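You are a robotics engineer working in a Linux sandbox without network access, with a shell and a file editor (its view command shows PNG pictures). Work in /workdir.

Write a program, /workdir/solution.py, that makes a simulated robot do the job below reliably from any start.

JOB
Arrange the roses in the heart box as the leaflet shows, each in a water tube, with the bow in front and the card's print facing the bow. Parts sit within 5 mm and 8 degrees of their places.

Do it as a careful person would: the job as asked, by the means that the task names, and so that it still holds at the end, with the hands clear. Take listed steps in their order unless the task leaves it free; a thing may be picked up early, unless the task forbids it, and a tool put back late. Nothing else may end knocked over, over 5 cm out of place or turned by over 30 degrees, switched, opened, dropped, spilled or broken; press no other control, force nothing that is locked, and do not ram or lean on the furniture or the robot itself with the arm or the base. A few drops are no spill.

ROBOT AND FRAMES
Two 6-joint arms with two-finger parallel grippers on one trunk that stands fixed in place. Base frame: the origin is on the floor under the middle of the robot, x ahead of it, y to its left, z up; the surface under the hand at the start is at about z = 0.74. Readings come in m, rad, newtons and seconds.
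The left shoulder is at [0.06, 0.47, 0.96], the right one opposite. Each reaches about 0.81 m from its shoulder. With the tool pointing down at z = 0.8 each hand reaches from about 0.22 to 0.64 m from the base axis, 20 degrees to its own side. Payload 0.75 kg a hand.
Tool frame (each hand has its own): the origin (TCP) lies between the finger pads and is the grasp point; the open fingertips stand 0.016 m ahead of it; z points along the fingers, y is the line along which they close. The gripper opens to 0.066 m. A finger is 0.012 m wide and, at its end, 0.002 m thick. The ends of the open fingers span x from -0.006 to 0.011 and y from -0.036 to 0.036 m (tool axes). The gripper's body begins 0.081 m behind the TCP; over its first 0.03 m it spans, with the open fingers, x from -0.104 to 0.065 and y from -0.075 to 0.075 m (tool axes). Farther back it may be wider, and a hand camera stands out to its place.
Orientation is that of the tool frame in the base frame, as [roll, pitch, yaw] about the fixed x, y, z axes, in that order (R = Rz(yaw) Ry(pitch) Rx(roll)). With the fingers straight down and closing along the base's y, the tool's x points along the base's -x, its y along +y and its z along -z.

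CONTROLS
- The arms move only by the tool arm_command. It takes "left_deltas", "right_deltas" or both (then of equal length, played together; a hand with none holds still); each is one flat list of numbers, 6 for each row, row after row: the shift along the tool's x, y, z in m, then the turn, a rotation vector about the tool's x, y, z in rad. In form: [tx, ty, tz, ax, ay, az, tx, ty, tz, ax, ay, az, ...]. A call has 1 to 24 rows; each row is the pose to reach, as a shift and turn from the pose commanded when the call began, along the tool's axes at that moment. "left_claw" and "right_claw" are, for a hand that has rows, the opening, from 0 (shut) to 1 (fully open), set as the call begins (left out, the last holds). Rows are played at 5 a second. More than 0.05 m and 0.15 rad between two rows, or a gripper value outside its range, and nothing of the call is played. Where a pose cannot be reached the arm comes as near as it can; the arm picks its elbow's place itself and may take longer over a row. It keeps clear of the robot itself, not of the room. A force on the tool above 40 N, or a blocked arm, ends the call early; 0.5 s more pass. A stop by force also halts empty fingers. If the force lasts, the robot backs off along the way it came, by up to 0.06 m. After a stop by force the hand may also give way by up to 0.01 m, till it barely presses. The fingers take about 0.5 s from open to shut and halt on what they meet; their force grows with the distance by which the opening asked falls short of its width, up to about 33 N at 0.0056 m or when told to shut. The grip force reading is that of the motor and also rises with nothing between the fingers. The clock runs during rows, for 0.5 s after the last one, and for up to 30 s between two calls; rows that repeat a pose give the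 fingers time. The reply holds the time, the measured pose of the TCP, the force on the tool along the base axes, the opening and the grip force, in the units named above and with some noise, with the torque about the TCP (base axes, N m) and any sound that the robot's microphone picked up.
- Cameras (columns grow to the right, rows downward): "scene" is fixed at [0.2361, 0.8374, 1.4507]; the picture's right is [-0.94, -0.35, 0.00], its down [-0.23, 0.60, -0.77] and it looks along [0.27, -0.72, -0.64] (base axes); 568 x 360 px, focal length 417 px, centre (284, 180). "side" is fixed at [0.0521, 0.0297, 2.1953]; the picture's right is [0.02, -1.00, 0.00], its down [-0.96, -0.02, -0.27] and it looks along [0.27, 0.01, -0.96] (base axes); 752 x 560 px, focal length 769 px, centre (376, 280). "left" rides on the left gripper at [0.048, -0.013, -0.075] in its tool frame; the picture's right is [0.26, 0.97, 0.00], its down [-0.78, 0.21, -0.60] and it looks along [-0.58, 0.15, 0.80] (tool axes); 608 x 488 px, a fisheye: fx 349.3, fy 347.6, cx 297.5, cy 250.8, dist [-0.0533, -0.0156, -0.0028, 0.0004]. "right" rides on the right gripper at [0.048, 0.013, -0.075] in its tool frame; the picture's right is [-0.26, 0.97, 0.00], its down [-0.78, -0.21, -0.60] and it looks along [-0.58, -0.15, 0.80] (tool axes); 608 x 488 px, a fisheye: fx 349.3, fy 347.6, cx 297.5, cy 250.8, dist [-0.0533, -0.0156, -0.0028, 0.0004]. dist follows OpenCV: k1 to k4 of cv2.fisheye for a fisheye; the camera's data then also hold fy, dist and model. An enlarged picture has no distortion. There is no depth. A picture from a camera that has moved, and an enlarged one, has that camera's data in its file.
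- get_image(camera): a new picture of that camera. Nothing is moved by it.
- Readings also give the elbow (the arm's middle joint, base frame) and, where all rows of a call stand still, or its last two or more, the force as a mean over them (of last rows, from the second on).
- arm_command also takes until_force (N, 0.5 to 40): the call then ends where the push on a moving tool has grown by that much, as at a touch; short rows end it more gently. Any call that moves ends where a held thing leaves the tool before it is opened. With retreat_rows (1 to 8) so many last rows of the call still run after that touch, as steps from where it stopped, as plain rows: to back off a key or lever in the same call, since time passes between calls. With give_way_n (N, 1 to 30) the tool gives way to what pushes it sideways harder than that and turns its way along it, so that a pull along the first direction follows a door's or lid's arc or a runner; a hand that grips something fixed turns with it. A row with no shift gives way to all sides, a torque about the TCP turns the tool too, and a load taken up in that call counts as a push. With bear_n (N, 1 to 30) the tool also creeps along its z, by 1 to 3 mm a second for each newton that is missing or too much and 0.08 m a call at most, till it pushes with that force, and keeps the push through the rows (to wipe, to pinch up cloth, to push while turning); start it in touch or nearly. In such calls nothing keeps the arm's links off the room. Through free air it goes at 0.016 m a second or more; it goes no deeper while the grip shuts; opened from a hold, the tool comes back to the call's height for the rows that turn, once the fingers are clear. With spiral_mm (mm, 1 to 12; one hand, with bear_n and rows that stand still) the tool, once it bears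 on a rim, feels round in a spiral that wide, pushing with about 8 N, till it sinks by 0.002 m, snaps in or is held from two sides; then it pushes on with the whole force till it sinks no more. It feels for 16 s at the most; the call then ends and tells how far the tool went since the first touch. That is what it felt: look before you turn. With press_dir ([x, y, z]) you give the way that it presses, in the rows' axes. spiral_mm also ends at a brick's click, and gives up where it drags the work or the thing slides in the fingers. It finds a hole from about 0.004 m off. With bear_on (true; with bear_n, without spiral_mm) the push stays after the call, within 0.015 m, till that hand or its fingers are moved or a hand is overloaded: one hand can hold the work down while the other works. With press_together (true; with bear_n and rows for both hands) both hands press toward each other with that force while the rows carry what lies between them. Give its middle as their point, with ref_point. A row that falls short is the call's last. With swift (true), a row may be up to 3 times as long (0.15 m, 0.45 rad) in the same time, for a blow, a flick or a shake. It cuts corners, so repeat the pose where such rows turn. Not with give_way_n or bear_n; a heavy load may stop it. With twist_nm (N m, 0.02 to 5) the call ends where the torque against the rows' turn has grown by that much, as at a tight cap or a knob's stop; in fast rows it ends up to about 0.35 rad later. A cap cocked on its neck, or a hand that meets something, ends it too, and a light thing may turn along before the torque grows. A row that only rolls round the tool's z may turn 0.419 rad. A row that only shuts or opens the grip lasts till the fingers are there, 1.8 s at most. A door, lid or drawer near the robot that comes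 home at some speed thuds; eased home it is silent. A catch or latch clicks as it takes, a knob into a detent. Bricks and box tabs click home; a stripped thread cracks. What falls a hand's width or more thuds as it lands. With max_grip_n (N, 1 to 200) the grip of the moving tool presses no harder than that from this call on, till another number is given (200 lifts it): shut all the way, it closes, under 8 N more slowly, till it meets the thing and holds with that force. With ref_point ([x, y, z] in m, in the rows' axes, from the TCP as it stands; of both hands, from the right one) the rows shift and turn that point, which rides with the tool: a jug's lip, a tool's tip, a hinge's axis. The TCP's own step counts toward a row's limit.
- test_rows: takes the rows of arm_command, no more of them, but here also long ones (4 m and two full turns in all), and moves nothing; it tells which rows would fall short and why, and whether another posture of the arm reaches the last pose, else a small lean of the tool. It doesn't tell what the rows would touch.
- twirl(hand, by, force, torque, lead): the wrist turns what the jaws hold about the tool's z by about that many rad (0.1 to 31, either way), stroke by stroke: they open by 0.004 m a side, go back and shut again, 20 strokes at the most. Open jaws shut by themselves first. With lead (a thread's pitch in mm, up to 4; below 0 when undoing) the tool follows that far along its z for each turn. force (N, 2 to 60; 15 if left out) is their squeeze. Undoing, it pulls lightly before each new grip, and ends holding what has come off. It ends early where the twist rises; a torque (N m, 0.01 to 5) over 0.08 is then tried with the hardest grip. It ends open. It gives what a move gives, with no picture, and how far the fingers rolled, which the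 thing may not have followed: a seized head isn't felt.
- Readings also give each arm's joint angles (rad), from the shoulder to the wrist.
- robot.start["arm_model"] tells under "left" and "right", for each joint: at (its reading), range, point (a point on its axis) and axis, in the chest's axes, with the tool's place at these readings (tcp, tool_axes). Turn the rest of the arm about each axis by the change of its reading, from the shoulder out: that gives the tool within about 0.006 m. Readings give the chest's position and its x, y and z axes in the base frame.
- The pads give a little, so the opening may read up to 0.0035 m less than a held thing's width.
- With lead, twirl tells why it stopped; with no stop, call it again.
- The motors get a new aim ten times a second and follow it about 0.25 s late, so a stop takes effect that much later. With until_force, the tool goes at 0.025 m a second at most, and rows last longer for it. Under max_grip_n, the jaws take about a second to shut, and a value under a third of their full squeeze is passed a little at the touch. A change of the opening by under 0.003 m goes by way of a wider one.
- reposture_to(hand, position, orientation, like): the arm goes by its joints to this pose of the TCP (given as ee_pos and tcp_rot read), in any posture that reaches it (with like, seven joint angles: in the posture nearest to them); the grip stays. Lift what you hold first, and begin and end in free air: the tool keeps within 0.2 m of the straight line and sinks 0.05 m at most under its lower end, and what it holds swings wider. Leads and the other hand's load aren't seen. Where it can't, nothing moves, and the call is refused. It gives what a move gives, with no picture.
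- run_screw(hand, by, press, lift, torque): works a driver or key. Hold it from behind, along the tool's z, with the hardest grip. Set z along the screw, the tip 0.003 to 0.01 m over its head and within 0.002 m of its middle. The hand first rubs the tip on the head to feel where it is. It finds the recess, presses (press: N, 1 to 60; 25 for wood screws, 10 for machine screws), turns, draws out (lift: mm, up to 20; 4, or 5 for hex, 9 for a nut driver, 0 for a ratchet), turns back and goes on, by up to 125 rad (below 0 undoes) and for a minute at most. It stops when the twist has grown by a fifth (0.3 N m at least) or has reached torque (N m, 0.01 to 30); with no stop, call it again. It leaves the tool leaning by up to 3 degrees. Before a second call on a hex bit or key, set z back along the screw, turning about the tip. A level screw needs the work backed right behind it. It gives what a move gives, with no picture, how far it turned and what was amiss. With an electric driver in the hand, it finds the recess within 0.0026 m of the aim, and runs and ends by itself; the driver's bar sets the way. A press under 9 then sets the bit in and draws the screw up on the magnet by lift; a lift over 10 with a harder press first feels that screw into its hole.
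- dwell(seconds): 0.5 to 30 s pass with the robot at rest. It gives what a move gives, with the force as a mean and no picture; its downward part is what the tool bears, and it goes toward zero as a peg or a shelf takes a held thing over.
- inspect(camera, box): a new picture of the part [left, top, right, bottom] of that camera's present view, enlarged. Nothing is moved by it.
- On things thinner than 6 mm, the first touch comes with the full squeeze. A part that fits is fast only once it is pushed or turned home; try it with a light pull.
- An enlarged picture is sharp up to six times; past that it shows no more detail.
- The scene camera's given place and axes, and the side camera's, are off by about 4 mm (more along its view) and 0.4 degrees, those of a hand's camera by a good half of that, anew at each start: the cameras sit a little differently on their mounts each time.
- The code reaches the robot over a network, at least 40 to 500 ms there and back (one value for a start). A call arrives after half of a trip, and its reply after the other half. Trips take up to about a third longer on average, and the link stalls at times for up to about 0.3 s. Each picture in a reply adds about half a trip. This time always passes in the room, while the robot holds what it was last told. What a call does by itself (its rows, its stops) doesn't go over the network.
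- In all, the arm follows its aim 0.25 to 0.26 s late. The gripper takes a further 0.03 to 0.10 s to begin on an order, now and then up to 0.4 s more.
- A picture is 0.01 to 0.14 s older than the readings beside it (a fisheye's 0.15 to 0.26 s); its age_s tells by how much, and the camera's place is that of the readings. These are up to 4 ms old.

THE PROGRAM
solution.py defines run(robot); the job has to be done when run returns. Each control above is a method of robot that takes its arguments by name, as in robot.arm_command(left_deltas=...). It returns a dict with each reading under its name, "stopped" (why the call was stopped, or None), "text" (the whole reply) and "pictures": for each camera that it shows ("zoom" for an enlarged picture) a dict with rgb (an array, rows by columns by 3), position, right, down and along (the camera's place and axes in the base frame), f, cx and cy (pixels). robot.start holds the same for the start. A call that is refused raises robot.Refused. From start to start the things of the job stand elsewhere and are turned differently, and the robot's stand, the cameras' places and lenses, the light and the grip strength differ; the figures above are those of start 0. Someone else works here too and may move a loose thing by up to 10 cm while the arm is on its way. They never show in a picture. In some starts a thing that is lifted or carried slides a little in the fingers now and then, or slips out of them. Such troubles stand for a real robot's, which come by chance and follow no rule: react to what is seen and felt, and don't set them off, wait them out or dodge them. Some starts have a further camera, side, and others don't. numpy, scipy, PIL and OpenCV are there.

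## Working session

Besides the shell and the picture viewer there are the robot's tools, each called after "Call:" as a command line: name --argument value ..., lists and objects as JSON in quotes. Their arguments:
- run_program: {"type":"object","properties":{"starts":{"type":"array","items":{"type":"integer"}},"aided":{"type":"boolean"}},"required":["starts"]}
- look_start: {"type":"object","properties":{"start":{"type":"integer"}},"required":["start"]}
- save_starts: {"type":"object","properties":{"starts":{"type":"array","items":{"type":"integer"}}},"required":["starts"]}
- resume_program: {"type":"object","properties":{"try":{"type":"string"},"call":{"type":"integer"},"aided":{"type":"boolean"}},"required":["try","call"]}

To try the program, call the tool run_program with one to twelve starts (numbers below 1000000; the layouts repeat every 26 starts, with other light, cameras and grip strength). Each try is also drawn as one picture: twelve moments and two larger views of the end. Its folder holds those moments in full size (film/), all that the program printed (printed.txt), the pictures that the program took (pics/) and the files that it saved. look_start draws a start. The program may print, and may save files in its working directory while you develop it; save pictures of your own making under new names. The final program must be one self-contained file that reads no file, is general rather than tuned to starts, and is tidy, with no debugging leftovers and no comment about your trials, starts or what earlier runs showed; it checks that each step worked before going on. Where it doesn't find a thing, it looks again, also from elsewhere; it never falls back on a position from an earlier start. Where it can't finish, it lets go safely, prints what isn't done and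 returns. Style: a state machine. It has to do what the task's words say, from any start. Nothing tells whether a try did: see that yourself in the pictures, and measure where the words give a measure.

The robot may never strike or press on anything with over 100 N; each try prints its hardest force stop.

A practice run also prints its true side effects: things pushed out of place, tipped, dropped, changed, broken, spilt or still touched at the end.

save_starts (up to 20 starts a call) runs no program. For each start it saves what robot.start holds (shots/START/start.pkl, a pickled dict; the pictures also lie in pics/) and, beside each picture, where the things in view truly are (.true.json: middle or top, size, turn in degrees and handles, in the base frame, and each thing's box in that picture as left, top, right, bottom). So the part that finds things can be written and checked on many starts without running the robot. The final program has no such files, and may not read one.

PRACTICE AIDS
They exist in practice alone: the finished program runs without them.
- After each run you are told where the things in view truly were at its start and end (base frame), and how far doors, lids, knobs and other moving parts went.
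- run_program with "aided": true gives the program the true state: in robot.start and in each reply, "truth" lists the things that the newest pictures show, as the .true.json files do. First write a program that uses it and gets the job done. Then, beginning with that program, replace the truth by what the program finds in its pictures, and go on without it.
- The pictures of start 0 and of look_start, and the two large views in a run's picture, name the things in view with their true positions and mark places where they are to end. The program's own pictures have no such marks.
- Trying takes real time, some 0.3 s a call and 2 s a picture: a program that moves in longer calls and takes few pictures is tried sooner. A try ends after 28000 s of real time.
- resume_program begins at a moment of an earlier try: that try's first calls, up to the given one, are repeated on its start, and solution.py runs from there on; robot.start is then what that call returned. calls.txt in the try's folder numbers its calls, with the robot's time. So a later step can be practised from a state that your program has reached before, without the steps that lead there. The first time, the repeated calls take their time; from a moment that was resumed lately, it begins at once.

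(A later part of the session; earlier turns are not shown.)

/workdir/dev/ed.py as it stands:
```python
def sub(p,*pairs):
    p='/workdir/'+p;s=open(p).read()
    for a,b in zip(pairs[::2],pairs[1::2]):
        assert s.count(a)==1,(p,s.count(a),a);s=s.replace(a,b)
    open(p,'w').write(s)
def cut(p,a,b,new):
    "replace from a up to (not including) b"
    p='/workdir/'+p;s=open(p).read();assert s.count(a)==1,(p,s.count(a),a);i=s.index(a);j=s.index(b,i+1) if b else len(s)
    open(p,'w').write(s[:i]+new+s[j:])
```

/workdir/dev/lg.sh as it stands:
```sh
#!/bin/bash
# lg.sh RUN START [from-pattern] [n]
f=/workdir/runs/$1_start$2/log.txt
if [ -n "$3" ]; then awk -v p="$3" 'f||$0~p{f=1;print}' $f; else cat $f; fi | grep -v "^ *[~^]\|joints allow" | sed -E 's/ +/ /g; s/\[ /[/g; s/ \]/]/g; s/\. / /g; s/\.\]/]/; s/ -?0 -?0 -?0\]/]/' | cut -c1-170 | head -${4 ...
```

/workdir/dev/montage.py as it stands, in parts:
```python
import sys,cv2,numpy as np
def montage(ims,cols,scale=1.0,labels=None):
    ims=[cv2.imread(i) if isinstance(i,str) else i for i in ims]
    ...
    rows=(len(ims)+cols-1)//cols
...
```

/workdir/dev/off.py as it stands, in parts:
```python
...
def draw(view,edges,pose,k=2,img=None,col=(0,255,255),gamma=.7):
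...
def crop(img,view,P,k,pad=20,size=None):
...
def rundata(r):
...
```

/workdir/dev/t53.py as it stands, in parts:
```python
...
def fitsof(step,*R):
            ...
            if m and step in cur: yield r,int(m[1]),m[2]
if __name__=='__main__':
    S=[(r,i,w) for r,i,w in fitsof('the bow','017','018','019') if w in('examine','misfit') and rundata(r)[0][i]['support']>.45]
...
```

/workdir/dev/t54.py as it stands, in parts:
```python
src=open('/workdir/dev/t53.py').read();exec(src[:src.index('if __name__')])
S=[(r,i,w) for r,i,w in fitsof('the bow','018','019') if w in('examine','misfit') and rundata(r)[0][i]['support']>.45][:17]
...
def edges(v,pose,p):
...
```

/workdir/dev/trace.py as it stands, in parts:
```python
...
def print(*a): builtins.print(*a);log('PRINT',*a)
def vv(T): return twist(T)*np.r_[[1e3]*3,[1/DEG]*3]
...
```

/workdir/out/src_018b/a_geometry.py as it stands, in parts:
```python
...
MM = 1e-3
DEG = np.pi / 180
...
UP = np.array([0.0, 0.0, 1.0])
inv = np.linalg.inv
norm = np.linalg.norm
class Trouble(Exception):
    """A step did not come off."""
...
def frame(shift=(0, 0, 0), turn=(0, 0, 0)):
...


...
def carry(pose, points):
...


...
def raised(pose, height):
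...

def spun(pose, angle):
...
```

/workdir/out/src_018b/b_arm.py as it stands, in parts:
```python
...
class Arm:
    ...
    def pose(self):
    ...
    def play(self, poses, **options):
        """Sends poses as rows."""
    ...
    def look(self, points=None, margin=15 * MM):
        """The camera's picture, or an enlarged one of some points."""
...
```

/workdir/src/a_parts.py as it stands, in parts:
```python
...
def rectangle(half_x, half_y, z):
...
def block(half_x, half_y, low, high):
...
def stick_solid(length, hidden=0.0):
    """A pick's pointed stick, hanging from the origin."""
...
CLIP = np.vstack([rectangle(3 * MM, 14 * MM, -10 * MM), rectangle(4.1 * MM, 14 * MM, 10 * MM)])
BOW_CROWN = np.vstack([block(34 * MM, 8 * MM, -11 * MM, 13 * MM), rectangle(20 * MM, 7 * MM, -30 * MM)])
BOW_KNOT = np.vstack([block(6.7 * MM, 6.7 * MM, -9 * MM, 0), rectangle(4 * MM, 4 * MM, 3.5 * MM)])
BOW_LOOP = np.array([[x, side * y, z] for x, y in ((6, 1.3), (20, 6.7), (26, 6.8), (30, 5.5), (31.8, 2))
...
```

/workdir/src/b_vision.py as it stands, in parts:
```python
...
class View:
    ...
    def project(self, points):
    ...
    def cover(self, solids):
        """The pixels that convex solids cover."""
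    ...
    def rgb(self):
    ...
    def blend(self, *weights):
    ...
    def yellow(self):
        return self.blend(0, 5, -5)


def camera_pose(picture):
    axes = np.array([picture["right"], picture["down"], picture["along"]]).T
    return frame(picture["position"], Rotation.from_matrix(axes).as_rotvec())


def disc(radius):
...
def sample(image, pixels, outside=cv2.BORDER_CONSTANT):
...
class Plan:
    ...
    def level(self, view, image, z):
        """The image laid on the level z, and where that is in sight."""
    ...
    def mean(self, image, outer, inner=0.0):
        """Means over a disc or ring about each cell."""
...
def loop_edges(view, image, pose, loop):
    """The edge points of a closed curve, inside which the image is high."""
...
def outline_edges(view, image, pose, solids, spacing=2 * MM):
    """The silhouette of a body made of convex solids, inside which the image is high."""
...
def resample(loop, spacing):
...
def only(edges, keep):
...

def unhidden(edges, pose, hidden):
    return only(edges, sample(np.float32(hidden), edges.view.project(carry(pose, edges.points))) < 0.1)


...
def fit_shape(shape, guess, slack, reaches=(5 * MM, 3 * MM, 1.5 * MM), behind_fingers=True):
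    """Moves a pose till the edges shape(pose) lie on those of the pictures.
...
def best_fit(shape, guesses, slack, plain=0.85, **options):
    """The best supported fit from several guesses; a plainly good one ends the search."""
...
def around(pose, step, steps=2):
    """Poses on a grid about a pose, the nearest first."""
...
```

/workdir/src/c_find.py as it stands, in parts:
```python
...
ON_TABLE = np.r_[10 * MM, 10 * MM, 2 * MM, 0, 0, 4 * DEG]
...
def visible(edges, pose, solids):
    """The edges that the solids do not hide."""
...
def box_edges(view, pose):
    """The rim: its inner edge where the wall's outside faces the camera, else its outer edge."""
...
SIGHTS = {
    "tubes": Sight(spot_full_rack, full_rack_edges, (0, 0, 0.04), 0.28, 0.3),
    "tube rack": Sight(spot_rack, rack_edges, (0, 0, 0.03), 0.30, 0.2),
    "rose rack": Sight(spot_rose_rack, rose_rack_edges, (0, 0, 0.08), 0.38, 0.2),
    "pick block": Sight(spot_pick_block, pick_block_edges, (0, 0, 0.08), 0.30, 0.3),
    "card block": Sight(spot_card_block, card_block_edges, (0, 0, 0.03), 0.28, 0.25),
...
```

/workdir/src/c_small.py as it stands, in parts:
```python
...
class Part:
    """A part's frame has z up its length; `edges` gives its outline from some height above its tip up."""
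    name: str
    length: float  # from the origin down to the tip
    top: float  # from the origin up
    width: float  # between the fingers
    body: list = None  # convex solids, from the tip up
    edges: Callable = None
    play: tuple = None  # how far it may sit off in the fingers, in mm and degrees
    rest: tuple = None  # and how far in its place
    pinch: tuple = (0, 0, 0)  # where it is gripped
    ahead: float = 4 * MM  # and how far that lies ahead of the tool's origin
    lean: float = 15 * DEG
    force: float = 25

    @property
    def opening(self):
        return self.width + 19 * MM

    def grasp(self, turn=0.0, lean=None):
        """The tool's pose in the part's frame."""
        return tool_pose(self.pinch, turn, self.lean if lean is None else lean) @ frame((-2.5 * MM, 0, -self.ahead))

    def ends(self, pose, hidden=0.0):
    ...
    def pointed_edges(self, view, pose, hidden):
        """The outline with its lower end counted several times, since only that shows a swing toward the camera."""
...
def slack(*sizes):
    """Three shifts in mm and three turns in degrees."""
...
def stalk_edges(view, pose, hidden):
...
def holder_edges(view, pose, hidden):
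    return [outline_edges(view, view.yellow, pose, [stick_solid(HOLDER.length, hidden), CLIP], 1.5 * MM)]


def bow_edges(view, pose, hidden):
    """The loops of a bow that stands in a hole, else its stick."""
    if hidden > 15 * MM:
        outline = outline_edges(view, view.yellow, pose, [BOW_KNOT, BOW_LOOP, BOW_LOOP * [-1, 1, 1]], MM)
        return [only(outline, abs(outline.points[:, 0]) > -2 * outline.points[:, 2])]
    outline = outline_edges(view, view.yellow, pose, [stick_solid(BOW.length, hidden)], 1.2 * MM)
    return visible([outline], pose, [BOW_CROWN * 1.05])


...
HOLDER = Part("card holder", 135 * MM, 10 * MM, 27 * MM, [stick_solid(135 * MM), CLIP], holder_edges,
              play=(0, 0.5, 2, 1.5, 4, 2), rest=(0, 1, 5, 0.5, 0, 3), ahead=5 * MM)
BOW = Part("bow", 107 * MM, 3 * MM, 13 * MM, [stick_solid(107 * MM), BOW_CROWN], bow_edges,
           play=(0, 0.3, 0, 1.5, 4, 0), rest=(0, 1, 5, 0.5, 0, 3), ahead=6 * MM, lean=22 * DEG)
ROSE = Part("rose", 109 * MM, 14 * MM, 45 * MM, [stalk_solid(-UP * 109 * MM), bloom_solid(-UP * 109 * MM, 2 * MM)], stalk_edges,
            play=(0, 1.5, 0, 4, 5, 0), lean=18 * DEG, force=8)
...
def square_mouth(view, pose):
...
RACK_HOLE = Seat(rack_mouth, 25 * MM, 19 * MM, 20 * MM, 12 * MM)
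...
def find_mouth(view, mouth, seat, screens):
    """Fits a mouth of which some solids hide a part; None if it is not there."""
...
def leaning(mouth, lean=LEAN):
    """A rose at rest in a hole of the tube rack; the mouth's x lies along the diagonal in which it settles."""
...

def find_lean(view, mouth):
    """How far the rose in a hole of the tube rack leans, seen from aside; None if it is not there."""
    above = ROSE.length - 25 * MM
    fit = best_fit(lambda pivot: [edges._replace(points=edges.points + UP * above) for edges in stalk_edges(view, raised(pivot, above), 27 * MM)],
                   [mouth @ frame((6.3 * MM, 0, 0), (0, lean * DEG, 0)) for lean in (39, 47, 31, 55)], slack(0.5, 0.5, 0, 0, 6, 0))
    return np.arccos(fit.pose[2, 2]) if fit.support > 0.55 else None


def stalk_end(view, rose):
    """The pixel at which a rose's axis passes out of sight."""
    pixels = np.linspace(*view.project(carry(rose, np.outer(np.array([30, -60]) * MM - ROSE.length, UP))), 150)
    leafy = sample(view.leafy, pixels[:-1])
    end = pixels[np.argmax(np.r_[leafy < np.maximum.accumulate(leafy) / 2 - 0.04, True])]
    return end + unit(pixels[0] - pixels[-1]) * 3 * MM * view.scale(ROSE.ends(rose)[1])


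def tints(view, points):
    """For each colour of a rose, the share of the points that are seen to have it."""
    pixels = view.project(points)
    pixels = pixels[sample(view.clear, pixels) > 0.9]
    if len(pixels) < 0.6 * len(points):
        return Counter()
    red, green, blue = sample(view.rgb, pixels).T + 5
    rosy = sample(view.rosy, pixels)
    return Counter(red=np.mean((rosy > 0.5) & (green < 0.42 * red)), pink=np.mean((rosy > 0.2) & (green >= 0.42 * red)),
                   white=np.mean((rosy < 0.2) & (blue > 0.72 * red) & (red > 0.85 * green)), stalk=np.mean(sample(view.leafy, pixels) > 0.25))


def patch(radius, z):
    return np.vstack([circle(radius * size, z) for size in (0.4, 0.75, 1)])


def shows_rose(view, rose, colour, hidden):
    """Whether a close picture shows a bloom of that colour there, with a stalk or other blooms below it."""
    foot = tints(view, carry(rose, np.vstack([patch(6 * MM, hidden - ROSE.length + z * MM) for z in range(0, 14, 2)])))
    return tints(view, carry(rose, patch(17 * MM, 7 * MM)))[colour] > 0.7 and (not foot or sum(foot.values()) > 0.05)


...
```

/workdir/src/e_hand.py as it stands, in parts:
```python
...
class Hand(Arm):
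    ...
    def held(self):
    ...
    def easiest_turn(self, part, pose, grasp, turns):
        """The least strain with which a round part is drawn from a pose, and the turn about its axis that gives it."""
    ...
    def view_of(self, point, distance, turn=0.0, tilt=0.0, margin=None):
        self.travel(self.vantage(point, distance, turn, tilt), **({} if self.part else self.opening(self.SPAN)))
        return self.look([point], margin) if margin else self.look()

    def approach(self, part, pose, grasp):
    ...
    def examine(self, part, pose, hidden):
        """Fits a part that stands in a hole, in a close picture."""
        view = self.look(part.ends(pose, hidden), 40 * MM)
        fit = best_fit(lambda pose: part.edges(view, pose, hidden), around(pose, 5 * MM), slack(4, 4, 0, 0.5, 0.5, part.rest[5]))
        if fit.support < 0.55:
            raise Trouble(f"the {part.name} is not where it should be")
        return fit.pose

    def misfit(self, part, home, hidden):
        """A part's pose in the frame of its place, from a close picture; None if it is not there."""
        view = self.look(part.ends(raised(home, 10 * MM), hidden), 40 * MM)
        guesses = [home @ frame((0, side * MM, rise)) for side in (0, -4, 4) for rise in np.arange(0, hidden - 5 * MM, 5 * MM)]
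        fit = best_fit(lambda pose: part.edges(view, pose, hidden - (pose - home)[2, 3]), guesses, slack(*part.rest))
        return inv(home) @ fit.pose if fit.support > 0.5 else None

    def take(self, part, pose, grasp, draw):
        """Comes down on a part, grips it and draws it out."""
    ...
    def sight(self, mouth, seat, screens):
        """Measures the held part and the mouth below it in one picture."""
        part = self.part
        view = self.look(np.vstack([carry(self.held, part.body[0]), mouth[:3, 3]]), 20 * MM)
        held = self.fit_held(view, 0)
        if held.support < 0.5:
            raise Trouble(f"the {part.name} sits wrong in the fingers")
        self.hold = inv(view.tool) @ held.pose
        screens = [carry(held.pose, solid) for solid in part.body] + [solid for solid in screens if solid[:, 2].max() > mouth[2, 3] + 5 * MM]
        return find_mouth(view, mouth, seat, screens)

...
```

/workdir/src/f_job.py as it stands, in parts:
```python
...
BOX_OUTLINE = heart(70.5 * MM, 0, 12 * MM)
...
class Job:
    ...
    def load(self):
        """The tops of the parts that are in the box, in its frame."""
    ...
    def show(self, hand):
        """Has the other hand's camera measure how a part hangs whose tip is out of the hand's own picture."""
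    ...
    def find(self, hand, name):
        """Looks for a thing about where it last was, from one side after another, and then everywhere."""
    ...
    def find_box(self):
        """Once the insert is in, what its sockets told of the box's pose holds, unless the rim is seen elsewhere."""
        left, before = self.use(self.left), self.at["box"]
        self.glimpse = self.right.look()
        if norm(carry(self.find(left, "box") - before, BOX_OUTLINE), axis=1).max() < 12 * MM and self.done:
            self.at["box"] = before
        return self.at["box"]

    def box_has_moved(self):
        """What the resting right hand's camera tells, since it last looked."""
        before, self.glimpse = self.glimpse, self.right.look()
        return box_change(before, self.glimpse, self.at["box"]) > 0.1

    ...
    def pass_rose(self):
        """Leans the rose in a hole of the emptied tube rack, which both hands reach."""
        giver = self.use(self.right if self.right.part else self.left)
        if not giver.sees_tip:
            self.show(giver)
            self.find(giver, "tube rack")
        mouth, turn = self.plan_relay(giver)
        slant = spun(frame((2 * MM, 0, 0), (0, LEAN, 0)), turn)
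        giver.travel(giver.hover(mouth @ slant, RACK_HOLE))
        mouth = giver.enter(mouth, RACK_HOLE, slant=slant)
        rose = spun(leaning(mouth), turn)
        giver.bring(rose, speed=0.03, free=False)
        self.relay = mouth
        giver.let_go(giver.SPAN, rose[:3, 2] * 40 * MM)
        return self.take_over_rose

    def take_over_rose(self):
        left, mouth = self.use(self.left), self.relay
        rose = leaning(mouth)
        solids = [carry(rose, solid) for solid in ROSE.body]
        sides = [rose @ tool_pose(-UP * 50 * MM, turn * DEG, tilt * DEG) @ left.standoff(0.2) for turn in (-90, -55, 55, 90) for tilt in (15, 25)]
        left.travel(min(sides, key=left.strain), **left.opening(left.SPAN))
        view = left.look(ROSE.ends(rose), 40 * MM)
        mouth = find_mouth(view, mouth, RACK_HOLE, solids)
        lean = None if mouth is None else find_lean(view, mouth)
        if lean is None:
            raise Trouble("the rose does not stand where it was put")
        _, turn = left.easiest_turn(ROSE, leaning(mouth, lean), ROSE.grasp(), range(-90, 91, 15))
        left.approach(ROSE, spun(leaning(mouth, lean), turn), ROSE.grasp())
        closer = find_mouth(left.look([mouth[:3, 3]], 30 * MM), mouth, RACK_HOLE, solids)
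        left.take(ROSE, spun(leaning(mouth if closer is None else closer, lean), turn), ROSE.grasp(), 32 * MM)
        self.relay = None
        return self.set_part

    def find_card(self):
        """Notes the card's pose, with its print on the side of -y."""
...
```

View /workdir/out/a.png

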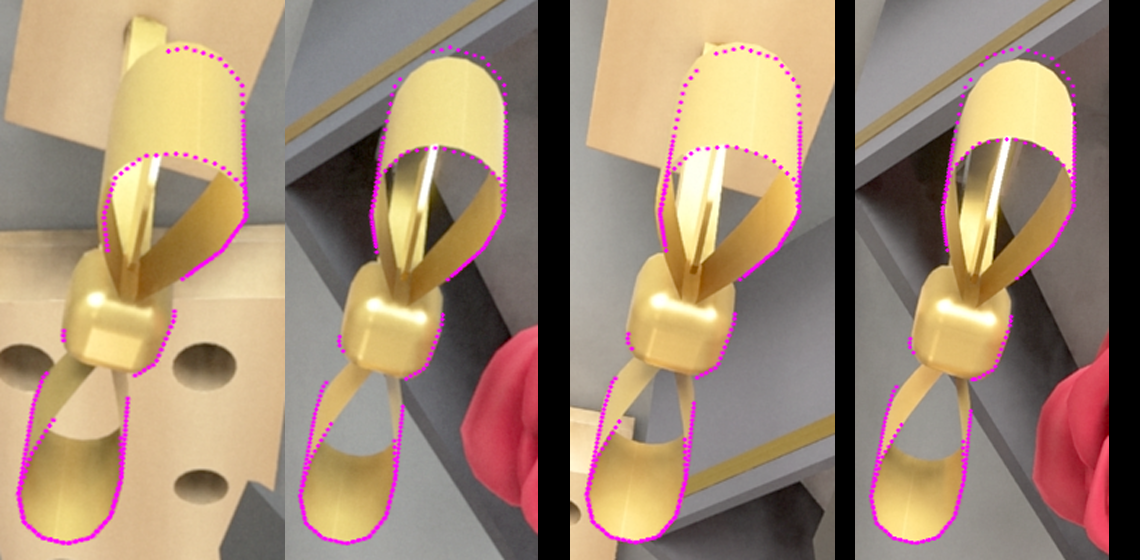

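```bash
cd /workdir; cat >> dev/t54.py <<'E'
for (v,F),g,s in zip(D,P,S):
    f=fit_shape(lambda q:edges(v,q,p),g,slack(9,9,9,6,6,6),np.array([4,3,2,1.5,1])*MM);print(s,round(f.support,2),vv(inv(F['guess'])@f.pose).round(1),vv(inv(F['guess'])@F['pose'])[:3].round(1))
E
python3 dev/t54.py | tail -17; dev/lg.sh 019 153 "take_pick the bow" 22
```

```text
('018_109', 227, 'examine') 0.98 [-1.5  3.2  1.3 -0.2 -0.2  0.3] [-0.8  3.4  0. ]
('018_109', 234, 'misfit') 0.95 [ 0.  -1.5  2.8  1.2  0.6  0.4] [-0.5  0.   1. ]
('018_118', 223, 'examine') 0.9 [-1.3  1.8  1.1  0.5  0.3  0.3] [-0.4  1.9  0. ]
('018_118', 227, 'misfit') 0.97 [ 1.8 -0.2  3.   0.6  0.9  0.7] [1.6 0.  2.7]
('018_121', 346, 'examine') 0.95 [-1.7  2.7  1.5 -0.1  0.   0.8] [-0.9  3.   0. ]
('018_121', 350, 'misfit') 0.96 [-2.2 -1.5  3.1  1.4 -1.4  0.1] [-2.6  0.   1.6]
('018_124', 233, 'examine') 0.97 [ 3.2  0.2  0.6 -0.2 -0.9  0.3] [3.4 0.3 0. ]
('019_131', 237, 'examine') 0.91 [-1.5  1.5  2.8  0.4  0.6  0.6] [-0.1  1.7  0. ]
('019_131', 243, 'misfit') 0.99 [ 0.8  0.7  2.4  0.1  0.3 -0. ] [0.  0.3 3.1]
('019_140', 239, 'examine') 0.95 [-0.4  2.1  0.5 -0.2 -0.1  0.7] [-0.3  2.   0. ]
('019_140', 250, 'misfit') 0.94 [-1.3 -1.4  2.8  0.5  1.   1.4] [-0.  -1.3  1.5]
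('019_146', 265, 'examine') 0.91 [-1.2 -0.2  2.2 -0.4  0.4  0.2] [ 1.4 -0.1  0. ]
('019_146', 269, 'misfit') 0.98 [ 1.1  2.4  2.  -1.3  0.5 -1.1] [0.  2.1 3.4]
('019_149', 240, 'examine') 0.96 [-0.8  2.4  2.5 -0.6  0.2  0.4] [0.6 2.6 0. ]
('019_149', 244, 'misfit') 0.96 [-1.2 -0.2  2.5 -0.2  0.4  0.1] [-0.   0.2  0.8]
('019_153', 239, 'examine') 0.94 [-0.7  0.1  1.7  0.2  0.1  0.3] [-1.   0.1  0. ]
('019_153', 243, 'misfit') 0.94 [-2.9 -0.9  3.2  0.1  0.3  0.2] [-0.  -0.9  0.5]
STATE take_pick the bow t=1165 call 590 cpu 230
 fit#237 recognise pick block sup 0.94 n 82 [-3 0.6 2.5 0 0 -1.5]
 fit#238 recognise pick block sup 0.96 n 82 [-0 0.8 2.5 0 0 0.1]
 fit#239 examine sup 0.55 n 182 [-1 0.1 0 -0.1 -0.1 0.8]
 settle [0.5 -0.1 0.4 0.1 0.2 -0.3]
 grip 13.0
 move left take_pick [-0.2 -0.1 -0.9 0.1 -0.1 -0.1] gap 13.0
STATE set_part the bow t=1190 call 597 cpu 232
 change 0.000 pic 199
 fit#240 fit_held sup 0.75 n 76 [0 0.1 0 0.2 1 -0]
 fit#241 find_mouth sup 0.83 n 75 [0.3 0.1 0]
 settle [0.2 -0.8 -0.2 0 0.2 -0.1]
 move left enter [0.9 1.4 -0.2 0 0.1 0.2] gap 13.0
 fit#242 fit_held sup 0.68 n 57 [0 0 0 -0.1 -0.9 -0]
 move left seat [0.3 1.1 -0.3 0 0.1 0.4] gap 13.0
STATE check_part the bow t=1315 call 606 cpu 281
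 fit#243 misfit sup 0.48 n 180 [-0 -0.9 0.5 -0.5 -0 0.1]
 TROUBLE the bow is not in its place
STATE recover the bow t=1317 call 608 cpu 281
 move left recover [-0.1 0.4 -0.2 0.2 0.1 0.1] gap 66.0
 fit#244 recognise box sup 0.75 n 102 [-3.9 2.2 -1.3 0 0 -1.8]
 fit#245 recognise box sup 0.77 n 102 [-0.9 2.2 -1.2 0 0 -1.5]
```

```bash
cd /workdir; python3 - <<'E'
exec(open('dev/ed.py').read())
cut('src/a_parts.py','BOW_KNOT =',None,'''BOW_KNOT = np.vstack([block(6.7 * MM, 3.9 * MM, -7 * MM, 2 * MM), block(3.9 * MM, 6.7 * MM, -7 * MM, 2 * MM), rectangle(3.9 * MM, 3.9 * MM, 5.5 * MM)])
BOW_HEM = np.array([[x, side * y, 0.8 + 0.435 * x] for side in (1, -1)
                    for x, y in ((6, 1), (13, 4.7), (20, 7), (26, 7.2), (30, 5.4), (31.8, 2))[::side]]) * MM
BOW_LOOP = np.vstack([BOW_HEM, BOW_HEM * [1, 1, 0] - UP * 7.3 * MM])
''')
sub('src/c_small.py','''        outline = outline_edges(view, view.yellow, pose, [BOW_KNOT, BOW_LOOP, BOW_LOOP * [-1, 1, 1]], MM)
        return [only(outline, abs(outline.points[:, 0]) > -2 * outline.points[:, 2])]
''','''        outline = outline_edges(view, view.colour, pose, [BOW_KNOT, BOW_LOOP, BOW_LOOP * [-1, 1, 1], stick_solid(BOW.length)], 1.5 * MM)
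        hems = [loop_edges(view, view.colour, pose, resample(BOW_HEM * [side, 1, 1], 1.5 * MM)) for side in (1, -1)]
        return [only(outline, outline.points[:, 2] > -8 * MM)] + [only(hem, abs(hem.points[:, 0]) > 14 * MM) for hem in hems]
''')
E
cat > dev/t55.py <<'E'
src=open('/workdir/dev/t53.py').read();exec(src[:src.index('if __name__')])
name=sys.argv[1];part=BOW if 'bow' in name else HOLDER
S=[(r,i) for r,i,w in fitsof(name,*sys.argv[2:]) if w=='fit_held' and rundata(r)[0][i+1]['pic']==rundata(r)[0][i]['pic']]
for r,i in S:
    v,F=load(r,i);y=v.yellow.copy();o=[]
    brass=y+np.clip((cv2.GaussianBlur(v.raw[...,0].astype('f4'),(0,0),.7)-170)/85,0,1)
    for im in (y,brass,v.colour):
        v.yellow=im
        f=best_fit(lambda p:part.pointed_edges(v,p,0),[F['guess']@frame(turn=(0,a*DEG,0)) for a in (0,-3,3,-6,6,-9,9)],slack(0,1,part.play[2],1.5,4,2));o.append('%.2f %s'%(f.support,vv(inv(F['guess'])@f.pose)[[1,3,4]].round(1)))
    print(r,i,*o,flush=True)
E
(python3 dev/t55.py "card holder" 019 > out/t55.txt 2>&1 &); python3 dev/t55.py "the bow" 018 019; sleep 5; cat out/t55.txt
```

```text
018_109 228 0.70 [-0.4 -0.9  3.3] 0.84 [-1.1  0.2  0.2] 1.00 [-0.1 -0.4 -0. ]
018_109 231 0.76 [-0.1  0.7 -4.9] 0.84 [ 0.   0.8 -5.4] 0.96 [-0.   0.9 -5.1]
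018_118 224 0.70 [-0.   1.   0.3] 1.00 [-0.1  1.5 -0.3] 1.00 [0.1 1.4 0.1]
018_121 347 0.63 [-0.3  0.8  3.5] 0.97 [-0.   1.2  0.2] 1.00 [0.4 0.9 0.5]
018_124 234 0.80 [ 1.6 -1.4 -0.4] 0.99 [ 1.5 -1.3 -0.4] 1.00 [ 1.7 -1.1 -0.6]
019_131 238 0.75 [-1.6 -0.1  2.3] 0.79 [-1.4 -0.   2.3] 0.96 [-1.3 -0.1  2.1]
019_131 240 0.60 [-1.8 -2.   0.4] 0.88 [-1.  -2.3 -1. ] 0.66 [ 4.5 -3.6 10.5]
019_140 240 0.51 [-0.9  0.5  4.5] 0.95 [ 0.   0.6 -0.6] 1.00 [-0.1  0.8 -0.4]
019_140 242 0.60 [-0.4 -1.5 -6.3] 1.00 [-0.2 -1.4 -6.7] 0.75 [-0.2 -1.3 -6.6]
019_140 244 0.76 [ 0.  -0.2  3.7] 0.94 [ 0.4  0.4 -1.3] 0.98 [-0.1  0.8 -1. ]
019_140 247 0.70 [ 0.1 -0.4  4. ] 0.96 [0.2 0.1 0.6] 1.00 [-0.1  0.4  0.8]
019_146 266 0.58 [-0.5 -0.7  4.7] 0.98 [ 0.1 -0.3  0.4] 1.00 [-0.1 -0.2  0.6]
019_149 241 0.65 [-0.3 -0.7  4.6] 1.00 [-0.5  0.2  0.4] 1.00 [-0.4  0.1  0.8]
019_153 240 0.68 [ 0.  -0.3  1. ] 0.91 [-0.4  0.1  0.5] 1.00 [-0.5  0.2  0.7]
019_130 133 0.90 [ 0.4 -0.7  0.4] 0.88 [ 0.4 -0.7  0.4] 0.99 [ 0.3 -0.6  0.2]
019_131 127 0.96 [0.3 0.2 0.3] 1.00 [ 0.5 -0.1 -0.1] 1.00 [0.4 0.1 0.2]
019_132 142 0.93 [-0.2 -0.   0.2] 0.93 [-0.2 -0.   0.2] 1.00 [-0.2 -0.   0. ]
019_133 131 0.97 [ 0.1  0.6 -0.1] 0.97 [ 0.1  0.5 -0.1] 0.96 [ 0.1  0.5 -0.2]
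019_138 124 0.95 [0.2 0.1 0.4] 1.00 [ 0.4 -0.1  0.4] 1.00 [0.3 0.  0.3]
019_140 122 0.99 [ 0.2 -0.7  0.3] 1.00 [ 0.3 -0.9  0. ] 0.99 [ 0.1 -0.7  0.2]
019_141 113 0.96 [0.1 0.7 0.7] 0.95 [0.1 0.7 0.7] 0.89 [0.2 0.6 0.6]
019_142 140 0.91 [-0.1  0.1 -0. ] 0.98 [ 0.2 -0.2 -0. ] 0.96 [-0.1  0.  -0.1]
019_146 133 0.85 [-0.4  0.2  0.7] 0.94 [-0.7  0.3  0.5] 0.84 [-0.6  0.3  0.6]
019_149 127 0.85 [-0.1 -0.1  0.7] 0.95 [ 0.3 -0.4  0.2] 0.99 [-0.1 -0.   0.5]
019_152 128 0.96 [-0.2 -1.   0.5] 0.96 [-0.2 -1.   0.5] 0.96 [-0.2 -0.9  0.4]
019_153 121 0.87 [0.  0.  1.2] 0.78 [ 0.1 -0.2  1.2] 0.99 [-0.3  0.2  1.1]
```

```bash
cd /workdir; python3 - <<'E'
exec(open('dev/ed.py').read())
sub('src/b_vision.py','''        return self.blend(0, 5, -5)
''','''        return self.blend(0, 5, -5)

    @cached_property
    def brass(self):
        """High on gold, also where it glares."""
        return self.yellow + np.clip(self.rgb[..., 0] / float(85 * self.arm.gains[0]) - 2, 0, 1)
''','''def unhidden(edges, pose, hidden):
    return only(edges, sample(np.float32(hidden), edges.view.project(carry(pose, edges.points))) < 0.1)
''','''def unhidden(edges, pose, hidden):
    return only(edges, sample(hidden, edges.view.project(carry(pose, edges.points))) == 0)
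''')
sub('src/c_small.py','''    return [outline_edges(view, view.yellow, pose, [stick_solid(HOLDER.length, hidden), CLIP], 1.5 * MM)]
''','''    outline = outline_edges(view, view.brass, pose, [stick_solid(HOLDER.length, hidden), CLIP], 1.5 * MM)
    return [outline, outline._replace(image=view.colour)]
''','''    outline = outline_edges(view, view.yellow, pose, [stick_solid(BOW.length, hidden)], 1.2 * MM)
    return visible([outline], pose, [BOW_CROWN * 1.05])
''','''    outline = outline_edges(view, view.brass, pose, [stick_solid(BOW.length, hidden)], 1.2 * MM)
    return visible([outline, outline._replace(image=view.colour)], pose, [BOW_CROWN * 1.05])
''','play=(0, 0.3, 0, 1.5, 4, 0), rest=(0, 1, 5, 0.5, 0, 3)','play=(0, 0.7, 0, 1.5, 4, 1), rest=(2, 1, 5, 0.5, 0, 3)',
'    body: list = None  #','    body: list = ()  #')
cut('src/c_small.py','def find_lean(','def stalk_end','''def find_leaning(view, guesses):
    """Fits a rose that leans in a hole of the tube rack, turning it about the hole; None if it is not there."""
    above = ROSE.length - 25 * MM
    fit = best_fit(lambda pivot: [edges._replace(points=edges.points + UP * above) for edges in stalk_edges(view, raised(pivot, above), 27 * MM)],
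                   [pivot for rose in guesses for pivot in around(raised(rose, -above), 3 * MM, 1)], slack(1.2, 1.2, 0, 3, 4, 0))
    return raised(fit.pose, above) if fit.support > 0.55 and fit.count > 20 else None


''')
cut('src/c_small.py','    return Counter(red=','def patch','''    pink, pale = np.mean((rosy > 0.2) & (green >= 0.42 * red)), np.mean((rosy < 0.2) & (blue > 0.72 * red) & (red > 0.85 * green))
    glare = min(np.mean((rosy < 0.2) & (sample(view.raw, pixels).max(1) > 245)), 2 * pink)
    return Counter(red=np.mean((rosy > 0.5) & (green < 0.42 * red)), pink=pink + glare, white=pale - glare,
                   stalk=np.mean(sample(view.leafy, pixels) > 0.25))


''')
sub('src/c_small.py','7 * MM)))[colour] > 0.7 and','7 * MM)))[colour] > 0.6 and')
E
cat > dev/t56.py <<'E'
src=open('/workdir/dev/t53.py').read();exec(src[:src.index('if __name__')])
ims=[];L=[]
for r,i,w in fitsof('the bow','018','019'):
    FS=rundata(r)[0]
    if w=='fit_held' and FS[i+1]['pic']==FS[i]['pic']:
        v,F=load(r,i);f=best_fit(lambda p:BOW.pointed_edges(v,p,0),[F['guess']@frame(turn=(0,a*DEG,0)) for a in (0,-3,3,-6,6,-9,9)],slack(*BOW.play))
        hid=cv2.dilate(v.cover([carry(f.pose,s) for s in BOW.body]),disc(4));o=[]
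        for E in (square_mouth,lambda v,p:[e._replace(image=2*e.image) for e in square_mouth(v,p)]):
            m=best_fit(lambda p:[unhidden(e,p,hid) for e in E(v,p)],around(FS[i+1]['guess'],4*MM,3),slack(4,4,0,0,0,0));o.append('%.2f %d %s'%(m.support,m.count,vv(inv(FS[i+1]['guess'])@m.pose)[:2].round(1)))
        print(r,i,'%.2f'%f.support,*o);ims.append((m.support,crop(draw(v,square_mouth(v,m.pose),m.pose,2,col=(255,0,255),gamma=.5),v,m.pose[None,:3,3],2,80)))
    elif w in('examine','misfit'):
        v,F=load(r,i);g=F['guess']
        f=best_fit(lambda p:BOW.edges(v,p,.028),around(g,5*MM),slack(4,4,0,.5,.5,3)) if w=='examine' else best_fit(lambda p:BOW.edges(v,p,.045),[g@frame((0,s*MM,z*MM)) for s in(0,-4,4) for z in range(0,25,5)],slack(*BOW.rest))
        print('     ',r,i,w,'%.2f'%f.support,vv(inv(g)@f.pose)[:3].round(1))
ims.sort(key=lambda x:x[0]);show([x[1] for x in ims[:5]],5,300)
E
python3 dev/t56.py
```

```text
      018_109 227 examine 0.95 [-2.  3.  0.]
018_109 228 0.84 0.89 75 [0.5 1.5] 0.91 75 [0.5 1.5]
018_109 231 0.90 0.84 75 [0.2 0.2] 0.87 75 [0.2 0.2]
      018_109 234 misfit 0.88 [ 0.1 -1.4  0.6]
      018_118 223 examine 0.83 [-2.   1.6  0. ]
018_118 224 0.95 0.75 75 [0.3 0.6] 0.78 75 [0.3 0.6]
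      018_118 227 misfit 0.88 [ 1.8 -0.3  1.1]
      018_121 346 examine 0.90 [-2.1  2.6  0. ]
018_121 347 0.95 0.71 75 [-0.7  0.5] 0.74 75 [-0.7  0.5]
      018_121 350 misfit 0.90 [-2.3 -1.   0.6]
      018_124 233 examine 0.86 [ 1.9 -0.1  0. ]
018_124 234 0.96 0.63 75 [ 5.7 -1. ] 0.69 75 [ 5.7 -1. ]
      018_124 237 misfit 0.51 [ 0.7  5.4 12.1]
      018_124 240 misfit 0.52 [ 0.3 -2.3 12.6]
      018_124 243 examine 0.37 [ -3.1 -10.6   0. ]
      018_124 246 misfit 0.49 [ 0.7 -2.2 17.5]
      018_124 249 examine 0.37 [ -2.8 -10.9   0. ]
      018_124 252 misfit 0.52 [ 0.9  2.1 17.4]
      018_124 255 examine 0.38 [ -2.5 -10.3   0. ]
      018_124 258 misfit 0.53 [ 0.6 -0.2 24.1]
      018_124 261 examine 0.38 [ -2.2 -10.5   0. ]
      018_124 264 misfit 0.54 [ 0.4 -0.6 15.9]
      019_131 237 examine 0.91 [-0.9  1.6  0. ]
019_131 238 0.86 0.73 75 [-0.1  1.2] 0.74 75 [-0.1  1.2]
019_131 240 0.88 0.73 75 [0.1 0.1] 0.75 75 [0.1 0.1]
      019_131 243 misfit 0.95 [1.  0.7 0.1]
      019_140 239 examine 0.85 [-1.4  1.8  0. ]
019_140 240 0.95 0.68 75 [0.9 0.6] 0.70 75 [0.9 0.6]
019_140 242 1.00 0.73 75 [0.3 0.5] 0.71 75 [0.3 0.5]
019_140 244 0.90 0.63 75 [ 0.2 -0.1] 0.64 75 [ 0.2 -0.1]
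019_140 247 0.97 0.70 75 [-0.2  0.9] 0.74 75 [-0.2  0.9]
      019_140 250 misfit 0.94 [-0.7 -1.3  0. ]
      019_146 265 examine 0.88 [-1.  -0.2  0. ]
019_146 266 0.99 0.77 75 [-2.5 -1.3] 0.82 75 [-2.5 -1.3]
      019_146 269 misfit 0.97 [ 1.4  2.4 -0.4]
      019_149 240 examine 0.94 [-0.3  2.5  0. ]
019_149 241 0.94 0.71 75 [0.7 0.9] 0.74 75 [0.7 0.9]
      019_149 244 misfit 0.93 [-1.1 -0.2  0.2]
      019_153 239 examine 0.90 [-1.  0.  0.]
019_153 240 0.95 0.83 75 [0.3 0.1] 0.87 75 [0.3 0.1]
      019_153 243 misfit 0.90 [-2.7 -0.9  0.9]
      019_153 246 misfit 0.89 [-2.5 -1.1  0.9]
      019_153 249 examine 0.34 [4.  5.8 0. ]
      019_153 252 misfit 0.90 [-2.4 -1.   1.1]
      019_153 255 examine 0.35 [3.7 6.  0. ]
      019_153 258 misfit 0.92 [-2.4 -1.1  1. ]
      019_153 261 examine 0.34 [4.1 5.6 0. ]
      019_153 263 misfit 0.92 [-2.5 -1.   0.9]
      019_153 266 examine 0.37 [4.3 5.5 0. ]
      019_153 269 misfit 0.93 [-2.4 -1.1  0.8]
```

View /workdir/out/a.png

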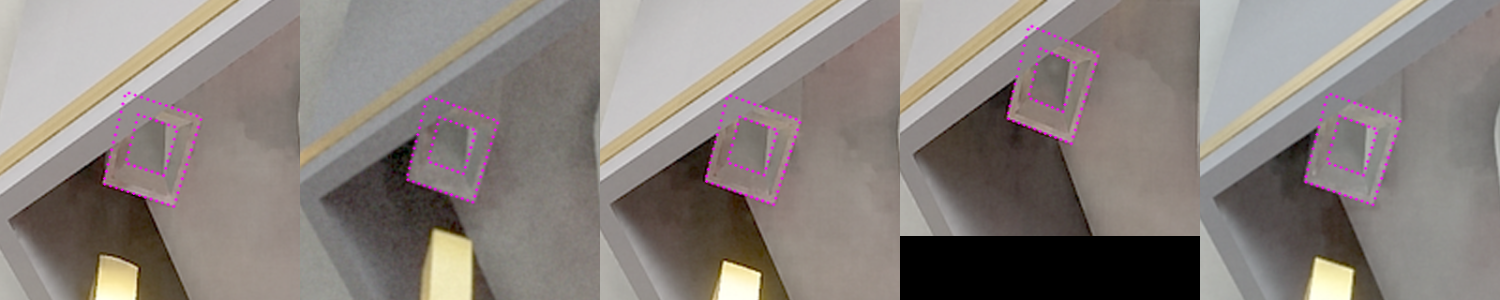

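```bash
cd /workdir; dev/lg.sh 018 124 "set_part the bow" 10; grep -h " misfit " runs/01[89]_*/log.txt | awk '{print $4}' | sort -n | awk '{a[int($1*10)]++} END{for(k in a) print k/10,a[k]}' | sort -n | tr '\n' ';'; grep -h " examine " runs/01[89]_*/log.txt | awk '{a[int($4*10)]++} END{for(k in a) print k/10,a[k]}' | sort -n | tr '\n' ';'
```

```text
STATE set_part the bow t=1108 call 602 cpu 126
 fit#234 fit_held sup 0.75 n 72 [-0 0 0 -0.5 -0.4 -0]
 fit#235 find_mouth sup 0.63 n 75 [5.8 -0.9 0]
 settle [-0.3 -1.1 -0.3 0 0.2 -0.2]
 move left enter [2.2 -0.7 1.5 -0.3 -0 -0] gap 13.1
 fit#236 fit_held sup 0.62 n 68 [0 -0 0 -0.2 1.2 0]
 move left seat [1.4 -0.9 1.7 -0.1 -0.1 0.2] gap 13.1
STATE check_part the bow t=1120 call 610 cpu 127
 fit#237 misfit sup 0.35 n 165 [0.2 0 21.2 -0 0.1 5.7]
 TROUBLE the bow is not in its place
0 1;0.1 3;0.3 6;0.4 4;0.5 5;0.6 24;0.7 89;0.8 79;0.9 21;0.2 8;0.5 3;0.6 6;0.7 15;0.8 36;0.9 169;1 9;
```

```bash
cd /workdir; grep " misfit sup 0.5\| examine sup 0.[56]" runs/01[89]_*/log.txt | cut -c6-60 | tr '\n' ';'; python3 dev/fits.py 018_124:234,236,237,240 -w -s 380 -c 4
```

```text
018_start108/log.txt:    fit#94 examine sup 0.66 n 122 ;018_start109/log.txt:    fit#109 misfit sup 0.53 n 167 ;018_start109/log.txt:    fit#227 examine sup 0.69 n 182;018_start111/log.txt:    fit#106 misfit sup 0.59 n 167 ;018_start118/log.txt:    fit#223 examine sup 0.67 n 182;018_start121/log.txt:    fit#71 misfit sup 0.57 n 101 [;018_start121/log.txt:    fit#346 examine sup 0.62 n 184;018_start125/log.txt:    fit#83 examine sup 0.69 n 126 ;019_start131/log.txt:    fit#237 examine sup 0.63 n 183;019_start146/log.txt:    fit#265 examine sup 0.58 n 177;019_start149/log.txt:    fit#240 examine sup 0.59 n 181;019_start153/log.txt:    fit#239 examine sup 0.55 n 182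;019_start153/log.txt:    fit#258 misfit sup 0.50 n 180 ;019_start153/log.txt:    fit#269 misfit sup 0.51 n 180 ;
```

View /workdir/out/a.png

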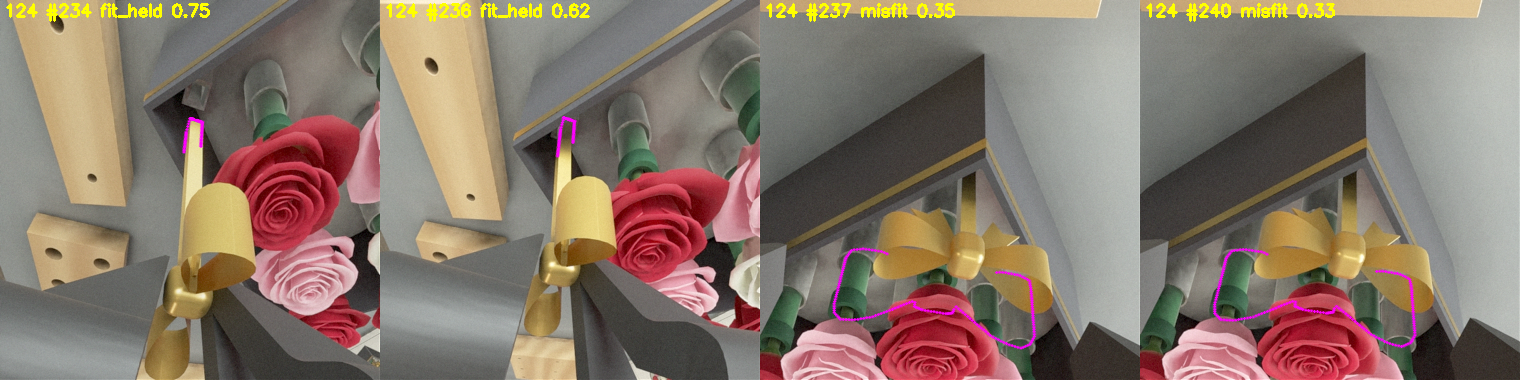

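```bash
cd /workdir; python3 - <<'E'
exec(open('dev/ed.py').read())
sub('src/c_small.py','''    force: float = 25
''','''    force: float = 25
    proof: float = 0.53  # the share of its outline that must be seen
''','ahead=6 * MM, lean=22 * DEG)','ahead=6 * MM, lean=22 * DEG, proof=0.63)','rest=(0, 1, 5, 0.5, 0, 3), ahead=5 * MM)','rest=(0, 1, 5, 0.5, 0, 3), ahead=5 * MM, proof=0.56)')
sub('src/e_hand.py','if fit.support < 0.55:','if fit.support < part.proof:','if fit.support > 0.5 else None','if fit.support > part.proof else None','if held.support < 0.5:','if held.support < part.proof:',
'''        return self.look([point], margin) if margin else self.look()
''','''        view = self.look([point], margin) if margin else self.look()
        if self.part:
            view.clear *= 1 - view.cover(carry(self.held, solid) for solid in self.part.body)
        return view
''')
cut('src/f_job.py','''        if norm(carry(self.find(left, "box") - before''','    def box_has_moved','''        if self.done:
            view = left.view_of(carry(before, SIGHTS["box"].middle), SIGHTS["box"].distance)
            fit = fit_shape(lambda pose: visible(box_edges(view, pose), pose, self.load()), before, ON_TABLE)
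            if fit.support > 0.48 and norm(carry(level(fit.pose) - before, BOX_OUTLINE), axis=1).max() < 10 * MM:
                return before
        return self.find(left, "box")

''')
cut('src/f_job.py','''        view = left.look(ROSE.ends(rose), 40 * MM)
        mouth = find_mouth''','''        self.relay = None
        return self.set_part''','''        view = left.look(ROSE.ends(rose), 40 * MM)
        mouth = find_mouth(view, mouth, RACK_HOLE, solids)
        rose = None if mouth is None else find_leaning(view, [leaning(mouth, lean * DEG) for lean in (41, 49, 33, 57)])
        if rose is None:
            raise Trouble("the rose does not stand where it was put")
        turn = left.easiest_turn(ROSE, rose, ROSE.grasp(), range(-90, 91, 15))[1]
        left.approach(ROSE, spun(rose, turn), ROSE.grasp())
        view = left.look(ROSE.ends(rose), 30 * MM)
        closer = find_mouth(view, mouth, RACK_HOLE, solids)
        rose = rose if closer is None else closer @ inv(mouth) @ rose
        seen = find_leaning(view, [rose])
        left.take(ROSE, spun(rose if seen is None else seen, turn), ROSE.grasp(), 32 * MM)
''')
E
cat > dev/t57.py <<'E'
src=open('/workdir/dev/t53.py').read();exec(src[:src.index('if __name__')])
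if sys.argv[1]=='h':
  for r,i,w in fitsof('card holder','018','019'):
    if w in('examine','misfit'):
        v,F=load(r,i);g=F['guess'];P=HOLDER
        f=best_fit(lambda p:P.edges(v,p,.028),around(g,5*MM),slack(4,4,0,.5,.5,3)) if w=='examine' else best_fit(lambda p:P.edges(v,p,.045),[g@frame((0,s*MM,z*MM)) for s in(0,-4,4) for z in range(0,10,5)],slack(*P.rest))
        print(w[0],'%.2f/%.2f %.1f;'%(f.support,F['support'],vv(inv(g)@f.pose)[2]),end=' ')
else:
  A=[]
  for r,i,w in fitsof('take_over','019'):
    if w=='find_lean':
        FS=rundata(r)[0];v,F=load(r,i);m=FS[i-1]['pose'];S=[]
        _b=best_fit
        def best_fit(*a,**k):
            f=_b(*a,**k);S.append(f.support);S.append(f.count);return f
        rose=find_leaning(v,[leaning(m,l*DEG) for l in(41,49,33,57)])
        if rose is not None and i+1<len(FS) and FS[i+1]['who']=='find_mouth':
            v2,F2=load(r,i+1);g=F2['pose']@inv(m)@rose;r2=find_leaning(v2,[g])
            if r2 is not None: A.append(np.r_[S,vv(inv(leaning(m,41*DEG))@rose)[:3],vv(inv(g)@r2)[:3]])
            else: print(r,i,S)
        else: print(r,i,S)
        best_fit=_b
  print(len(A));print(np.percentile(A,[0,5,50,95,100],axis=0))
E
(python3 dev/t57.py h > out/t55.txt 2>&1 &); python3 dev/t57.py r; sleep 45; cat out/t55.txt
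```

```text
019_130 143 [np.float32(0.90131634), 102, np.float32(0.8230771), 17]
019_130 158 [np.float32(0.9411765), 102, np.float32(0.0), 10]
019_130 171 [np.float32(0.88235295), 102, np.float32(0.3743943), 9]
019_131 138 [np.float32(0.9390244), 82, np.float32(0.7393681), 8]
019_131 190 [np.float32(0.939759), 83, np.float32(0.6540067), 6]
019_131 203 [np.float32(0.9625714), 82, 0.0, 0]
019_131 216 [np.float32(0.90123457), 81, np.float32(0.9887738), 8]
019_131 229 [np.float32(0.90361446), 83, np.float32(0.93574136), 16]
019_132 153 [np.float32(0.8876405), 89, 0.0, 0]
e 0.80/0.97 0.0; m 0.87/0.66 2.5; e 0.76/0.90 0.0; m 0.78/0.53 -0.3; e 0.88/0.98 0.0; m 0.88/0.80 2.7; e 0.87/0.92 0.0; m 0.69/0.59 -1.7; e 0.91/0.98 0.0; m 0.78/0.63 0.9; e 0.94/0.92 0.0; m 0.90/0.73 2.6; e 0.84/0.94 0.0; m 0.88/0.77 2.9; e 0.83/0.90 0.0; m 0.87/0.63 7.0; e 0.78/0.96 0.0; m 0.91/0.77 1.6; e 0.76/0.87 0.0; m 0.83/0.78 5.8; e 0.58/0.76 0.0; m 0.84/0.78 4.5; e 0.84/0.94 0.0; m 0.84/0.73 2.5; e 0.89/0.88 0.0; m 0.87/0.70 -0.4; e 0.96/0.97 0.0; m 0.78/0.67 -0.5; e 0.96/0.89 0.0; m 0.92/0.75 2.3; e 0.91/0.97 0.0; m 0.87/0.65 -0.8; e 0.93/0.98 0.0; m 0.77/0.68 -5.1; e 0.94/0.89 0.0; m 0.75/0.71 -0.6; e 0.80/0.89 0.0; m 0.81/0.65 -0.2; e 0.95/0.97 0.0; m 0.93/0.94 1.2; e 0.95/0.97 0.0; m 0.90/0.75 0.4; e 0.76/0.93 0.0; m 0.73/0.65 -2.6; e 0.94/0.98 0.0; m 0.92/0.88 1.9; Traceback (most recent call last):
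  File "/workdir/dev/t57.py", line 12, in <module>
    FS=rundata(r)[0];v,F=load(r,i);m=FS[i-1]['pose'];S=[]
                         ~~~~^^^^^
  File "<string>", line 51, in load
IndexError: list index out of range
```

```bash
cd /workdir; python3 - <<'E'
exec(open('dev/ed.py').read())
sub('src/c_small.py','outline_edges(view, view.brass, pose, [stick_solid(HOLDER','outline_edges(view, view.yellow if hidden > 15 * MM else view.brass, pose, [stick_solid(HOLDER','rest=(0, 1, 5, 0.5, 0, 3), ahead=5 * MM, proof','rest=(1, 1, 4, 0.5, 0.5, 3), ahead=5 * MM, proof')
cut('src/f_job.py','''        view = left.look(ROSE.ends(rose), 30 * MM)
        closer =''','''        self.relay = None
        return self.set_part''','''        closer = find_mouth(left.look([mouth[:3, 3]], 30 * MM), mouth, RACK_HOLE, solids)
        left.take(ROSE, spun(rose if closer is None else closer @ inv(mouth) @ rose, turn), ROSE.grasp(), 32 * MM)
''')
s=open('dev/t57.py').read()
i=s.index("        if rose is not None and");j=s.index("        best_fit=_b")
s=s[:i]+"        A.append(np.r_[S,vv(inv(leaning(m,41*DEG))@rose)[:3]]) if rose is not None else print(r,i,S)\n"+s[j:]
s=s.replace("if w=='find_lean':","if w=='find_lean' and i<len(rundata(r)[0]):")
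open('dev/t57.py','w').write(s)
E
(python3 dev/t57.py h > out/t55.txt 2>&1 &); python3 dev/t57.py r; sleep 75; cat out/t55.txt; grep -h "change 0" runs/019_*/log.txt | awk '{a[int($2*50)]++} END{for(k in a) print k/50,a[k]}' | sort -n | tr '\n' ';'; grep "change 0.\(1\|0[6-9]\)" runs/019_*/log.txt
```

```text
70
[[  0.58  76.   -12.17  -7.23  -5.15]
 [  0.58  79.   -11.95  -6.65  -5.07]
 [  0.93  88.5   -6.27   5.36  -0.21]
 [  0.97 102.     0.05   8.75  -0.02]
 [  0.99 102.     1.38   9.58  -0.  ]]
e 0.94/0.97 0.0; m 0.84/0.66 3.5; e 0.89/0.90 0.0; m 0.80/0.53 3.2; e 0.98/0.98 0.0; m 0.85/0.80 3.0; e 0.95/0.92 0.0; m 0.79/0.59 2.8; e 0.97/0.98 0.0; m 0.85/0.63 2.8; e 0.94/0.92 0.0; m 0.89/0.73 3.2; e 0.93/0.94 0.0; m 0.87/0.77 3.3; e 0.96/0.90 0.0; m 0.88/0.63 6.9; e 0.94/0.96 0.0; m 0.90/0.77 2.4; e 0.86/0.87 0.0; m 0.88/0.78 4.1; e 0.74/0.76 0.0; m 0.84/0.78 4.8; e 0.93/0.94 0.0; m 0.87/0.73 2.7; e 0.90/0.88 0.0; m 0.84/0.70 1.1; e 0.97/0.97 0.0; m 0.84/0.67 1.4; e 0.96/0.89 0.0; m 0.94/0.75 3.0; e 0.97/0.97 0.0; m 0.83/0.65 0.3; e 0.98/0.98 0.0; m 0.89/0.68 0.3; e 0.92/0.89 0.0; m 0.77/0.71 1.1; e 0.91/0.89 0.0; m 0.88/0.65 2.1; e 0.96/0.97 0.0; m 0.87/0.94 1.4; e 0.98/0.97 0.0; m 0.89/0.75 0.5; e 0.91/0.93 0.0; m 0.86/0.65 1.7; e 0.97/0.98 0.0; m 0.91/0.88 1.8; 0 186;0.02 4;0.04 3;0.06 1;0.08 1;0.1 1;0.14 1;runs/019_start138/log.txt:    change 0.088 pic 129
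runs/019_start140/log.txt:    change 0.109 pic 113
runs/019_start142/log.txt:    change 0.061 pic 113
runs/019_start153/log.txt:    change 0.151 pic 114
```

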